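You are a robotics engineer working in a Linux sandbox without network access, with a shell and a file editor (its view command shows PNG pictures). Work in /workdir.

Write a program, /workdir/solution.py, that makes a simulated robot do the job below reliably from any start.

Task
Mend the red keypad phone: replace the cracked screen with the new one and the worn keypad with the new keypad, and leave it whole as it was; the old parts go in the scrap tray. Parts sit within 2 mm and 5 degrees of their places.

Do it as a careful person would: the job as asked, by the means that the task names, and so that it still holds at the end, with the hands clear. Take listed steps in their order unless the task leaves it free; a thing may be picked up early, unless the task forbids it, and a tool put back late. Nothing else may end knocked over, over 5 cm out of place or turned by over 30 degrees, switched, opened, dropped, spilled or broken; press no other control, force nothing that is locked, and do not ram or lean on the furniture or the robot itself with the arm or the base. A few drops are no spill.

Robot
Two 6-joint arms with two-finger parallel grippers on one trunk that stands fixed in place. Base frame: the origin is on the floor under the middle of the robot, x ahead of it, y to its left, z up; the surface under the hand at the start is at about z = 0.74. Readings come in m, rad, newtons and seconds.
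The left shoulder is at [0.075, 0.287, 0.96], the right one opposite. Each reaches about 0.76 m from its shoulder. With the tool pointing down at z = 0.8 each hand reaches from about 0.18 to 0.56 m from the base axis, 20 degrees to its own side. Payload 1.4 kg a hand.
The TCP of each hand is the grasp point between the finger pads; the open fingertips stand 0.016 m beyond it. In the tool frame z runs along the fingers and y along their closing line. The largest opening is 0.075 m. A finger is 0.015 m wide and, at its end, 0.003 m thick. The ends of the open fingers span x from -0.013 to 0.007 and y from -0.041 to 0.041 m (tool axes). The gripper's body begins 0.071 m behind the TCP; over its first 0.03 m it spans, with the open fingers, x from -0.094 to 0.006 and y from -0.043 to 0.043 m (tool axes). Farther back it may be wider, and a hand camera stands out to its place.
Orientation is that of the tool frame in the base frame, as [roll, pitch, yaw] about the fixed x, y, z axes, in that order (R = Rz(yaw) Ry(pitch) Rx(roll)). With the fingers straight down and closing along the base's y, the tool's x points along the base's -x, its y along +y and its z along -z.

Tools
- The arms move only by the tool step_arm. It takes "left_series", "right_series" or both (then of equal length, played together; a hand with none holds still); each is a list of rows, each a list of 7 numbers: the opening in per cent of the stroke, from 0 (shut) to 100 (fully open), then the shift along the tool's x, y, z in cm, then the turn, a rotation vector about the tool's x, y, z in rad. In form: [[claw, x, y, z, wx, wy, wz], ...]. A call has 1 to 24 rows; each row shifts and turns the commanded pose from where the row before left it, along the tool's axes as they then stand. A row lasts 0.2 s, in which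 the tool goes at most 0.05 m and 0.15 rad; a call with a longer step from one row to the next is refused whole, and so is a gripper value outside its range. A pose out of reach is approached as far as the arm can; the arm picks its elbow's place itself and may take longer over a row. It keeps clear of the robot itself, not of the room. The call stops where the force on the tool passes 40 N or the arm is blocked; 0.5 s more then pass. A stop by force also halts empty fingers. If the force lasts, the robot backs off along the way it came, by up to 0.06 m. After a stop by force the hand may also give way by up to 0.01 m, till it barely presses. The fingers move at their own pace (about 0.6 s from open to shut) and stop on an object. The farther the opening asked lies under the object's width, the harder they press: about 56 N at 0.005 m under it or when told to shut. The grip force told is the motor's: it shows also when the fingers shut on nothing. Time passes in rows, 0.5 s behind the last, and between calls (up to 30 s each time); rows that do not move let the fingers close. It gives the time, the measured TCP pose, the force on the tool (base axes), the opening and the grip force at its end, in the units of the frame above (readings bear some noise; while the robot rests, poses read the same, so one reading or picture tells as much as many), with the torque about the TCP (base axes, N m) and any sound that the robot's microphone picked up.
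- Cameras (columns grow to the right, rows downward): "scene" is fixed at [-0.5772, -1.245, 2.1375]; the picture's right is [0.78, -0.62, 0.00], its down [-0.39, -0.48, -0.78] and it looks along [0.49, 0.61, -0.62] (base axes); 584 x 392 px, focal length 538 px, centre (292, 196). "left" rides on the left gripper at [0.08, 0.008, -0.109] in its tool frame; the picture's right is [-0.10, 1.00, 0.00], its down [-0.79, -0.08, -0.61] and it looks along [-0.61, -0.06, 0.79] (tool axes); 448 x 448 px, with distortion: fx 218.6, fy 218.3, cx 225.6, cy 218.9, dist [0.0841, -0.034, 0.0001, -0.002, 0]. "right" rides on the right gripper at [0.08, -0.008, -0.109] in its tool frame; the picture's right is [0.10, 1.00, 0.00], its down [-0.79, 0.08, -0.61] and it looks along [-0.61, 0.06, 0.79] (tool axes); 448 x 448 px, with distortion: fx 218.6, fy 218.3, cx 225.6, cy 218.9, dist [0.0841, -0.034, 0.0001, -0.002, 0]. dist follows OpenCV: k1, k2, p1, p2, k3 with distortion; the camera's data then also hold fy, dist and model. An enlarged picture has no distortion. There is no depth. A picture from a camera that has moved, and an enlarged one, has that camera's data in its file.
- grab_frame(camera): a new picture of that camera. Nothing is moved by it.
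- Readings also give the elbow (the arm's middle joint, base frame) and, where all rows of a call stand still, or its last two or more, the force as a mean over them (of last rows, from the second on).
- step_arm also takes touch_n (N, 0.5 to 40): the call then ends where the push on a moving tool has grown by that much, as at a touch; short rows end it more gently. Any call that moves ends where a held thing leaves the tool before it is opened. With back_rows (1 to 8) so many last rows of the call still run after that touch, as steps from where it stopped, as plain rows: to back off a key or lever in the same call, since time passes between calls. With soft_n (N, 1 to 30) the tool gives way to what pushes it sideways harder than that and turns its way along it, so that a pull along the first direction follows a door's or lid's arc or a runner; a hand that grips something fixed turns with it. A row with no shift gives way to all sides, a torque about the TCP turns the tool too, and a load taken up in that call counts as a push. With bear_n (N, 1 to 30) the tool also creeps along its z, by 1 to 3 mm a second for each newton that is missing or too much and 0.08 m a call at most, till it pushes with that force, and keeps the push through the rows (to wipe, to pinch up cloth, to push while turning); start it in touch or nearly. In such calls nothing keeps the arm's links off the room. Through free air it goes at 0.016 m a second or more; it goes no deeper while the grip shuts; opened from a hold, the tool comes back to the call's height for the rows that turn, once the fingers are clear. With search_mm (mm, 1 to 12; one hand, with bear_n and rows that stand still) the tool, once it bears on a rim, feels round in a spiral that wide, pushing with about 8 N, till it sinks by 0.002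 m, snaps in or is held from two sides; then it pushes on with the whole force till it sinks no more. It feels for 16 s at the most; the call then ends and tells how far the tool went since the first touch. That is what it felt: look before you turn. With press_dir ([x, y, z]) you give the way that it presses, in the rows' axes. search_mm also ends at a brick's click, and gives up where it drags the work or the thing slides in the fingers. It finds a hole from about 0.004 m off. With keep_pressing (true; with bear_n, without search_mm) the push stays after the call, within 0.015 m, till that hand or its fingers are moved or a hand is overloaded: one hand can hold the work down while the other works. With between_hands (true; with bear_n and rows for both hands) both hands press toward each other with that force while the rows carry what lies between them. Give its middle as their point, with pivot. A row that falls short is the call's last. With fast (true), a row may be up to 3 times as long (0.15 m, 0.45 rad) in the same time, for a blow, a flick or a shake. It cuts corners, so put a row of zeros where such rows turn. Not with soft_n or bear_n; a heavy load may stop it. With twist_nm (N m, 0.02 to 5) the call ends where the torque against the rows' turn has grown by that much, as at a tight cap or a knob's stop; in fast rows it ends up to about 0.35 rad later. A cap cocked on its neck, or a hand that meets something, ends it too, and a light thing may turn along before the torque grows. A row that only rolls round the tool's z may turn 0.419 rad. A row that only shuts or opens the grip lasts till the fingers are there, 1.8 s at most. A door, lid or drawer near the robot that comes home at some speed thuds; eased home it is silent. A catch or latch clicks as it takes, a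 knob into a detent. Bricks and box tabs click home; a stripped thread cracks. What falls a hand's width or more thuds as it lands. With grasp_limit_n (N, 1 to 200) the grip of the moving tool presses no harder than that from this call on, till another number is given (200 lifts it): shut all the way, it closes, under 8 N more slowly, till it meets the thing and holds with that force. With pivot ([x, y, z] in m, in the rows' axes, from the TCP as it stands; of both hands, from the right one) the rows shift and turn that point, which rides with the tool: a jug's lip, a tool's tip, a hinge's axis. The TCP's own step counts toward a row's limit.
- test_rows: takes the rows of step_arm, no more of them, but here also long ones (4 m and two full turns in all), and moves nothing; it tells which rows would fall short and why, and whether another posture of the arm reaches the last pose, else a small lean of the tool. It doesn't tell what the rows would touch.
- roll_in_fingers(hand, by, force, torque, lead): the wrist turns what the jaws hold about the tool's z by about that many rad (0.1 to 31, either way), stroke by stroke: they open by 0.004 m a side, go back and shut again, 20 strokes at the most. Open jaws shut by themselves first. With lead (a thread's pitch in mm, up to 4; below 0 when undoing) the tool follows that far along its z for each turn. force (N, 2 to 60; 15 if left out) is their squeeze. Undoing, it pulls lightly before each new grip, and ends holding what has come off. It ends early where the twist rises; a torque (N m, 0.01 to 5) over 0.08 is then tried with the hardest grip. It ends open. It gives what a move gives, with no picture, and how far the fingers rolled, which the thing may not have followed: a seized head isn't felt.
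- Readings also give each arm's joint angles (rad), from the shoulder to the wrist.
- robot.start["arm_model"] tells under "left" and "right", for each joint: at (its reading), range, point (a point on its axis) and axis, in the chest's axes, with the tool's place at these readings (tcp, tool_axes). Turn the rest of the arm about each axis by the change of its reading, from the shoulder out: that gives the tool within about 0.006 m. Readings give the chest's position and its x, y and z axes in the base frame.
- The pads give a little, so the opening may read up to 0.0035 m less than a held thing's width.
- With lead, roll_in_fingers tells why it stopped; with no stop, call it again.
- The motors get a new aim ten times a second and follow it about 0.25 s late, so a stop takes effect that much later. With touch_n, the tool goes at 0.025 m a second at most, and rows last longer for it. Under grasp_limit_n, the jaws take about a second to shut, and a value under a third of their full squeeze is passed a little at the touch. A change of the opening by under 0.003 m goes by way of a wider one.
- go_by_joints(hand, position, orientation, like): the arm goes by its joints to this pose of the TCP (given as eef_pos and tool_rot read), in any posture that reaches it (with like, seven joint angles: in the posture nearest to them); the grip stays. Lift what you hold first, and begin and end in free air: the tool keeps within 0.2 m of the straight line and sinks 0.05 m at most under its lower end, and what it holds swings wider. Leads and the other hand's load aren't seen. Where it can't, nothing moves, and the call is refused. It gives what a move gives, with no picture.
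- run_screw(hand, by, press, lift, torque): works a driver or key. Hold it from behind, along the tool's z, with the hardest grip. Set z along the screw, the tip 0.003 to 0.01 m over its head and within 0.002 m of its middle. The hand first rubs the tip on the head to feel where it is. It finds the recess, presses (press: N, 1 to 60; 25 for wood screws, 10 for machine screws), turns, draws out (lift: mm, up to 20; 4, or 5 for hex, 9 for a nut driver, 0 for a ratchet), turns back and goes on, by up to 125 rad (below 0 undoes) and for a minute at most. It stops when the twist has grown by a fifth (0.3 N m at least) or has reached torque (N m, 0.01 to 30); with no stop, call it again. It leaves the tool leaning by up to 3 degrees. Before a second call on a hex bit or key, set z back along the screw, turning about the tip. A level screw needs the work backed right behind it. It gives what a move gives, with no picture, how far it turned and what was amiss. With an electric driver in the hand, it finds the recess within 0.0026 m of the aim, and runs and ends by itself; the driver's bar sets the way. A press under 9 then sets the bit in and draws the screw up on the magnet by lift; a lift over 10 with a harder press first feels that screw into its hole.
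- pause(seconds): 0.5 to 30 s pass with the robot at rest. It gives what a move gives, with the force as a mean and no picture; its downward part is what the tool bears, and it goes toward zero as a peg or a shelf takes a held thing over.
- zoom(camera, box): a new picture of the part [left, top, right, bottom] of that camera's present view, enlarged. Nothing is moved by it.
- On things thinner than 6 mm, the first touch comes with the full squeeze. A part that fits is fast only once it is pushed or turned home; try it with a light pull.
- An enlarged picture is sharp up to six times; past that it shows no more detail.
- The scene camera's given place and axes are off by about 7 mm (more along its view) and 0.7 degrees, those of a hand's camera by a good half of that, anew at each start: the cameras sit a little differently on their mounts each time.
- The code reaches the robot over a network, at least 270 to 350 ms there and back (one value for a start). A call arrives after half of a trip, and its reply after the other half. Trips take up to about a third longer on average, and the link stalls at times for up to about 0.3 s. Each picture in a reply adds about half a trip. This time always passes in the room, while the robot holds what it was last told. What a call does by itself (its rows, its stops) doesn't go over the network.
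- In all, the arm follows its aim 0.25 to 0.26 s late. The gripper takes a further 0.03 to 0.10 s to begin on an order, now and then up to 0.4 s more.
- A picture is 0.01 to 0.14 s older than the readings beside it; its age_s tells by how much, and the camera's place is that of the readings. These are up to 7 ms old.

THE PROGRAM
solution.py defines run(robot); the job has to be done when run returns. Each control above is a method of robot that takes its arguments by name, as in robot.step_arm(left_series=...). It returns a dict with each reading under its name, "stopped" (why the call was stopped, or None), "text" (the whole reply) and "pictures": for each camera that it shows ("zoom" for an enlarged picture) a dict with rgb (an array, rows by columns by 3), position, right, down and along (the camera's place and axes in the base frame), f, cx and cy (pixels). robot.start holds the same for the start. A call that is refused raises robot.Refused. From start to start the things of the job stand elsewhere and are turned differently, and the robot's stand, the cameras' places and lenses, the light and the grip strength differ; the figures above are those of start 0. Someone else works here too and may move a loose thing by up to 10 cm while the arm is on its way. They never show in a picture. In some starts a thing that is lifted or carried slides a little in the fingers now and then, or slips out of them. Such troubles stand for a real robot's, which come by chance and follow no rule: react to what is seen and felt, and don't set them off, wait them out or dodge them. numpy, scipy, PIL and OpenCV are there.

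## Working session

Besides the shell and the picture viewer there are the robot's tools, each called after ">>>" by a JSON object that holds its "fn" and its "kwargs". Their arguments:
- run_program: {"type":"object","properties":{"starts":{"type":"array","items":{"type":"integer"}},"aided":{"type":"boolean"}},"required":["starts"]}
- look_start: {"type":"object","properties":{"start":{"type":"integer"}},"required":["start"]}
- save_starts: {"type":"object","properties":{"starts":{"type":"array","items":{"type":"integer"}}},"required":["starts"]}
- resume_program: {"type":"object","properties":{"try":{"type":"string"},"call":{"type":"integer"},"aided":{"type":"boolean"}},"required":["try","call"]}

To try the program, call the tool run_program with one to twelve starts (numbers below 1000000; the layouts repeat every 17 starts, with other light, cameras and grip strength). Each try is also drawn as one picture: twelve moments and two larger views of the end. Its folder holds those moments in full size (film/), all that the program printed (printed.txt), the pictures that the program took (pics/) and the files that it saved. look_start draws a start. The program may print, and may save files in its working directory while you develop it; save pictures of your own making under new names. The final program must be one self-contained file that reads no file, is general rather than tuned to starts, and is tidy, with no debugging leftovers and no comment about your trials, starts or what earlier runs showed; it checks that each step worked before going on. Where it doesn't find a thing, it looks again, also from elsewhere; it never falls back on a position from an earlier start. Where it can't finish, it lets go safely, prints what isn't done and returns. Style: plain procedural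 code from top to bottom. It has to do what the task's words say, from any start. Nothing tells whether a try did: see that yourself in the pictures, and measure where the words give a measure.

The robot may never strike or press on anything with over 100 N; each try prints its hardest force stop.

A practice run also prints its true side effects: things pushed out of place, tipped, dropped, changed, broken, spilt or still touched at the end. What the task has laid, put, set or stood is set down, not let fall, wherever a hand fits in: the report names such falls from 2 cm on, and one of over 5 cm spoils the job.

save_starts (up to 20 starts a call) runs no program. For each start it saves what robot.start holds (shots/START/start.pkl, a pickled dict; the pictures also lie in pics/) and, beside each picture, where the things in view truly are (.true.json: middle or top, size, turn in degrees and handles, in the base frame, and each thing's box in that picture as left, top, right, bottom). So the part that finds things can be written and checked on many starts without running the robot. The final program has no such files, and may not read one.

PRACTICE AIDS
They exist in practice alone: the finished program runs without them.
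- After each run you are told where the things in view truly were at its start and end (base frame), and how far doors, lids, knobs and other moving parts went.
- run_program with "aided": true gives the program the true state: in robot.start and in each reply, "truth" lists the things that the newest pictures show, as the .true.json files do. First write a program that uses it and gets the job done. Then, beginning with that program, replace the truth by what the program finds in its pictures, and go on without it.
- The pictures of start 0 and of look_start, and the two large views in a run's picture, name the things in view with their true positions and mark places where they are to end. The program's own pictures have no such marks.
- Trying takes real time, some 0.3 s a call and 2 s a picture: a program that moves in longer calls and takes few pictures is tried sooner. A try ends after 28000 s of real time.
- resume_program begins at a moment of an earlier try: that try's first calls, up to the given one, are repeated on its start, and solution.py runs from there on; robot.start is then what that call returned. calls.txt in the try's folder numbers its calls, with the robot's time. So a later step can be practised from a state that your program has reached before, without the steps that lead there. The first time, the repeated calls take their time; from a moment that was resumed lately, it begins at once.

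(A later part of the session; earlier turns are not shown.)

>>> {"fn": "run_program", "kwargs": {"starts": [351,365,4242,77777,500003,918273]}}

```text
start 351: the program ran to its end; ended at 345 s after 184 calls; force stops 0; side effects: none; picture: runs/032_start351/film.png
truly, at the start (base frame, m): new screen middle [0.492, -0.089, 0.755], turned -59.0 degrees; new keypad middle [0.417, -0.133, 0.757], turned -59.0 degrees; keypad phone body middle [0.455, 0.11, 0.766], turned -90.0 degrees; red front cover middle [0.455, 0.11, 0.773], turned -90.0 degrees; cracked screen middle [0.481, 0.11, 0.772], turned -90.0 degrees; worn keypad middle [0.43, 0.11, 0.773], turned -90.0 degrees; mend scrap top [0.441, 0.424, 0.744], turned -90.0 degrees; phone vice middle [0.455, 0.11, 0.753], turned -90.0 degrees; scrap tray middle [0.441, 0.424, 0.752], turned -90.0 degrees; spares board middle [0.451, -0.113, 0.746], turned -59.0 degrees
truly, at the end (base frame, m): new screen middle [0.48, 0.11, 0.772], turned -90.0 degrees; new keypad middle [0.429, 0.11, 0.773], turned -90.0 degrees; keypad phone body middle [0.455, 0.11, 0.766], turned -90.0 degrees; red front cover middle [0.455, 0.11, 0.773], turned -90.0 degrees; cracked screen middle [0.4, 0.423, 0.746], turned -89.0 degrees; worn keypad middle [0.459, 0.421, 0.748], turned -89.0 degrees; mend scrap top [0.441, 0.424, 0.744], turned -90.0 degrees; scrap tray middle [0.441, 0.424, 0.752], turned -90.0 degrees; spares board middle [0.451, -0.113, 0.746], turned -59.0 degrees; phone vice middle [0.455, 0.11, 0.753], turned -90.0 degrees
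Done: find the phone
Done: take the cover off
Done: scrap the worn keypad
Done: scrap the cracked screen
Done: fit the new screen
Done: fit the new keypad
Done: click the cover on
The phone is mended.

start 365: the program ran to its end; ended at 336 s after 188 calls; force stops 0; side effects: none; picture: runs/032_start365/film.png
truly, at the start (base frame, m): new screen middle [0.563, -0.121, 0.755], turned -97.0 degrees; new keypad middle [0.476, -0.11, 0.757], turned -97.0 degrees; keypad phone body middle [0.505, 0.06, 0.766], turned -90.0 degrees; red front cover middle [0.505, 0.06, 0.773], turned -90.0 degrees; cracked screen middle [0.531, 0.06, 0.772], turned -90.0 degrees; worn keypad middle [0.48, 0.06, 0.773], turned -90.0 degrees; mend scrap top [0.498, 0.365, 0.744], turned -69.0 degrees; phone vice middle [0.505, 0.06, 0.753], turned -90.0 degrees; scrap tray middle [0.498, 0.365, 0.752], turned -69.0 degrees; spares board middle [0.515, -0.115, 0.746], turned -97.0 degrees
truly, at the end (base frame, m): new screen middle [0.531, 0.06, 0.772], turned -90.0 degrees; new keypad middle [0.479, 0.06, 0.773], turned -90.0 degrees; keypad phone body middle [0.505, 0.06, 0.766], turned -90.0 degrees; red front cover middle [0.505, 0.06, 0.773], turned -90.0 degrees; cracked screen middle [0.461, 0.351, 0.746], turned -69.0 degrees; worn keypad middle [0.513, 0.374, 0.748], turned -68.0 degrees; mend scrap top [0.498, 0.365, 0.744], turned -69.0 degrees; scrap tray middle [0.498, 0.365, 0.752], turned -69.0 degrees; spares board middle [0.515, -0.115, 0.746], turned -97.0 degrees; phone vice middle [0.505, 0.06, 0.753], turned -90.0 degrees
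Done: find the phone
Done: take the cover off
Done: scrap the worn keypad
Done: scrap the cracked screen
Done: fit the new screen
Done: fit the new keypad
Done: click the cover on
The phone is mended.

start 4242: the program ran to its end; ended at 442 s after 224 calls; force stops 0; side effects: none; picture: runs/032_start4242/film.png
truly, at the start (base frame, m): new screen middle [0.491, -0.116, 0.755], turned -123.0 degrees; new keypad middle [0.417, -0.069, 0.757], turned -123.0 degrees; keypad phone body middle [0.405, 0.11, 0.766], turned -90.0 degrees; red front cover middle [0.405, 0.11, 0.773], turned -90.0 degrees; cracked screen middle [0.431, 0.11, 0.772], turned -90.0 degrees; worn keypad middle [0.38, 0.11, 0.773], turned -90.0 degrees; mend scrap top [0.398, 0.364, 0.744], turned -93.0 degrees; phone vice middle [0.405, 0.11, 0.753], turned -90.0 degrees; scrap tray middle [0.398, 0.364, 0.752], turned -93.0 degrees; spares board middle [0.45, -0.09, 0.746], turned -123.0 degrees; leaflet middle [0.714, 0.091, 0.873], turned -98.0 degrees; green cloth middle [0.665, 0.438, 0.757], its own corners [[0.67, 0.546, 0.741], [0.706, 0.424, 0.748], [0.657, 0.385, 0.783], [0.586, 0.521, 0.741]], 35% lying open
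truly, at the end (base frame, m): new screen middle [0.431, 0.11, 0.772], turned -90.0 degrees; new keypad middle [0.379, 0.11, 0.773], turned -90.0 degrees; keypad phone body middle [0.405, 0.11, 0.766], turned -90.0 degrees; red front cover middle [0.405, 0.11, 0.773], turned -90.0 degrees; cracked screen middle [0.356, 0.367, 0.746], turned -93.0 degrees; worn keypad middle [0.419, 0.368, 0.748], turned -93.0 degrees; mend scrap top [0.398, 0.364, 0.744], turned -93.0 degrees; scrap tray middle [0.398, 0.364, 0.752], turned -93.0 degrees; phone vice middle [0.405, 0.11, 0.753], turned -90.0 degrees; spares board middle [0.45, -0.09, 0.746], turned -123.0 degrees; green cloth middle [0.665, 0.438, 0.757], its own corners [[0.67, 0.546, 0.741], [0.706, 0.424, 0.748], [0.657, 0.385, 0.783], [0.586, 0.521, 0.741]], 35% lying open; orange cloth middle [0.669, -0.221, 0.757], its own corners [[0.652, -0.248, 0.741], [0.682, -0.311, 0.741], [0.689, -0.282, 0.767], [0.662, -0.235, 0.8]], 16% lying open
Done: find the phone
Done: take the cover off
Done: scrap the worn keypad
Done: scrap the cracked screen
Trying again: the new screen does not go into its seat
Done: fit the new screen
Done: fit the new keypad
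Done: click the cover on
The phone is mended.

start 77777: the program ran to its end; ended at 386 s after 227 calls; force stops 0; side effects: none; picture: runs/032_start77777/film.png
truly, at the start (base frame, m): new screen middle [0.462, -0.196, 0.755], turned -59.0 degrees; new keypad middle [0.386, -0.242, 0.757], turned -59.0 degrees; keypad phone body middle [0.455, 0.01, 0.766], turned -90.0 degrees; red front cover middle [0.455, 0.01, 0.773], turned -90.0 degrees; cracked screen middle [0.481, 0.01, 0.772], turned -90.0 degrees; worn keypad middle [0.43, 0.01, 0.773], turned -90.0 degrees; mend scrap top [0.457, 0.285, 0.744], turned -81.0 degrees; phone vice middle [0.455, 0.01, 0.753], turned -90.0 degrees; scrap tray middle [0.457, 0.285, 0.752], turned -81.0 degrees; spares board middle [0.421, -0.221, 0.746], turned -59.0 degrees; leaflet middle [0.695, -0.007, 0.873], turned -88.0 degrees
truly, at the end (base frame, m): new screen middle [0.48, 0.01, 0.772], turned -90.0 degrees; new keypad middle [0.429, 0.01, 0.773], turned -90.0 degrees; keypad phone body middle [0.455, 0.01, 0.766], turned -90.0 degrees; red front cover middle [0.455, 0.01, 0.773], turned -90.0 degrees; cracked screen middle [0.416, 0.279, 0.746], turned -81.0 degrees; worn keypad middle [0.475, 0.287, 0.748], turned -81.0 degrees; mend scrap top [0.457, 0.285, 0.744], turned -81.0 degrees; spares board middle [0.421, -0.221, 0.746], turned -59.0 degrees; scrap tray middle [0.457, 0.285, 0.752], turned -81.0 degrees; phone vice middle [0.455, 0.01, 0.753], turned -90.0 degrees
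Done: find the phone
Done: take the cover off
Done: scrap the worn keypad
Done: scrap the cracked screen
Done: fit the new screen
Done: fit the new keypad
Done: click the cover on
The phone is mended.

start 500003: the program ran to its end; ended at 345 s after 180 calls; force stops 0; side effects: none; picture: runs/032_start500003/film.png
truly, at the start (base frame, m): new screen middle [0.521, -0.201, 0.755], turned -61.0 degrees; new keypad middle [0.445, -0.244, 0.757], turned -61.0 degrees; keypad phone body middle [0.455, 0.01, 0.766], turned -90.0 degrees; red front cover middle [0.455, 0.01, 0.773], turned -90.0 degrees; cracked screen middle [0.481, 0.01, 0.772], turned -90.0 degrees; worn keypad middle [0.43, 0.01, 0.773], turned -90.0 degrees; mend scrap top [0.45, 0.314, 0.744], turned -94.0 degrees; phone vice middle [0.455, 0.01, 0.753], turned -90.0 degrees; spares board middle [0.48, -0.224, 0.746], turned -61.0 degrees; scrap tray middle [0.45, 0.314, 0.752], turned -94.0 degrees
truly, at the end (base frame, m): new screen middle [0.48, 0.01, 0.772], turned -90.0 degrees; new keypad middle [0.43, 0.01, 0.773], turned -90.0 degrees; keypad phone body middle [0.455, 0.01, 0.766], turned -90.0 degrees; red front cover middle [0.455, 0.01, 0.773], turned -90.0 degrees; cracked screen middle [0.409, 0.319, 0.746], turned -94.0 degrees; worn keypad middle [0.47, 0.313, 0.748], turned -94.0 degrees; mend scrap top [0.45, 0.314, 0.744], turned -94.0 degrees; scrap tray middle [0.45, 0.314, 0.752], turned -94.0 degrees; spares board middle [0.48, -0.224, 0.746], turned -61.0 degrees; phone vice middle [0.455, 0.01, 0.753], turned -90.0 degrees
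Done: find the phone
Done: take the cover off
Done: scrap the worn keypad
Done: scrap the cracked screen
Done: fit the new screen
Done: fit the new keypad
Done: click the cover on
The phone is mended.

start 918273: the program ran to its end; ended at 355 s after 188 calls; force stops 0; side effects: none; picture: runs/032_start918273/film.png
truly, at the start (base frame, m): new screen middle [0.537, -0.276, 0.755], turned -102.0 degrees; new keypad middle [0.451, -0.258, 0.757], turned -102.0 degrees; keypad phone body middle [0.455, -0.04, 0.766], turned -90.0 degrees; red front cover middle [0.455, -0.04, 0.773], turned -90.0 degrees; cracked screen middle [0.48, -0.04, 0.772], turned -90.0 degrees; worn keypad middle [0.429, -0.04, 0.773], turned -90.0 degrees; mend scrap top [0.448, 0.254, 0.744], turned -81.0 degrees; phone vice middle [0.455, -0.04, 0.753], turned -90.0 degrees; scrap tray middle [0.448, 0.254, 0.752], turned -81.0 degrees; spares board middle [0.49, -0.266, 0.746], turned -102.0 degrees
truly, at the end (base frame, m): new screen middle [0.48, -0.04, 0.772], turned -90.0 degrees; new keypad middle [0.429, -0.04, 0.773], turned -90.0 degrees; keypad phone body middle [0.455, -0.04, 0.766], turned -90.0 degrees; red front cover middle [0.455, -0.04, 0.773], turned -90.0 degrees; cracked screen middle [0.406, 0.254, 0.746], turned -82.0 degrees; worn keypad middle [0.466, 0.264, 0.748], turned -81.0 degrees; mend scrap top [0.447, 0.26, 0.744], turned -82.0 degrees; scrap tray middle [0.447, 0.26, 0.752], turned -82.0 degrees; spares board middle [0.49, -0.266, 0.746], turned -102.0 degrees; phone vice middle [0.455, -0.04, 0.753], turned -90.0 degrees
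Done: find the phone
Done: take the cover off
Done: scrap the worn keypad
Done: scrap the cracked screen
Done: fit the new screen
Done: fit the new keypad
Done: click the cover on
The phone is mended.
```

```bash
cd /workdir && cmp solution.py runs/032_start351/solution.py && echo same; grep -H Trying runs/0{29,30,32}_start*/printed.txt | sed 's/printed.txt://' | uniq -c; grep -l 'The phone is mended' runs/0{29,30,32}_start*/printed.txt | wc -l; python3 - <<'E'
import glob,cv2,numpy as np
ims=[]
for d in sorted(glob.glob('/workdir/runs/032_start*')):
    f=sorted(glob.glob(d+'/pics/*.png'))[-1]; im=cv2.resize(cv2.imread(f),(256,256)); cv2.putText(im,d.split('start')[1],(4,16),0,.6,(0,255,255),2); ims.append(im)
cv2.imwrite('/workdir/end032.png',np.vstack([np.hstack(ims[i:i+3]) for i in (0,3)]))
E
```

```text
same
      1 runs/029_start307/Trying again: the new keypad does not sit right
      1 runs/029_start307/Trying again: the cover has moved
      1 runs/029_start309/Trying again: the new screen does not go into its seat
      1 runs/029_start310/Trying again: the cover has moved
      4 runs/030_start334/Trying again: the new keypad does not go into its seat
      1 runs/032_start4242/Trying again: the new screen does not go into its seat
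30
```

View /workdir/end032.png

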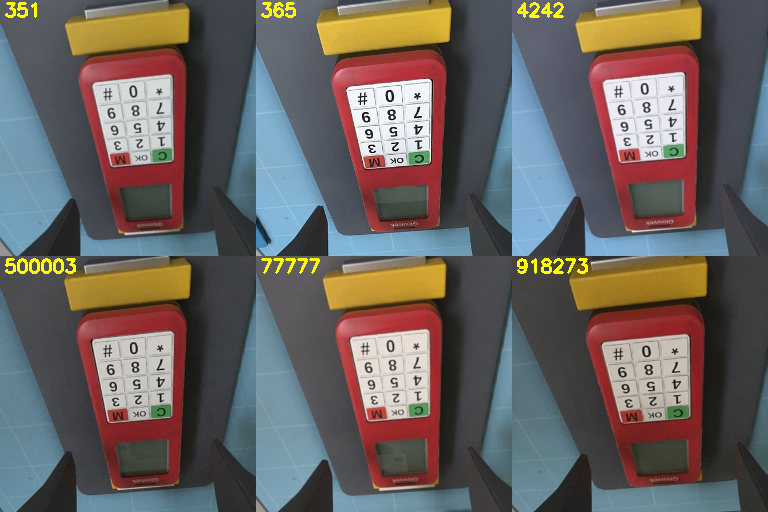

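```bash
cd /workdir && cmp solution.py good029/solution.py && echo identical && python -m py_compile solution.py && echo compiles && wc -l solution.py && grep -nE "open\(|imwrite|pickle|truth|np\.save|np\.load" solution.py; echo done
```

```text
identical
compiles
1272 solution.py
done
```

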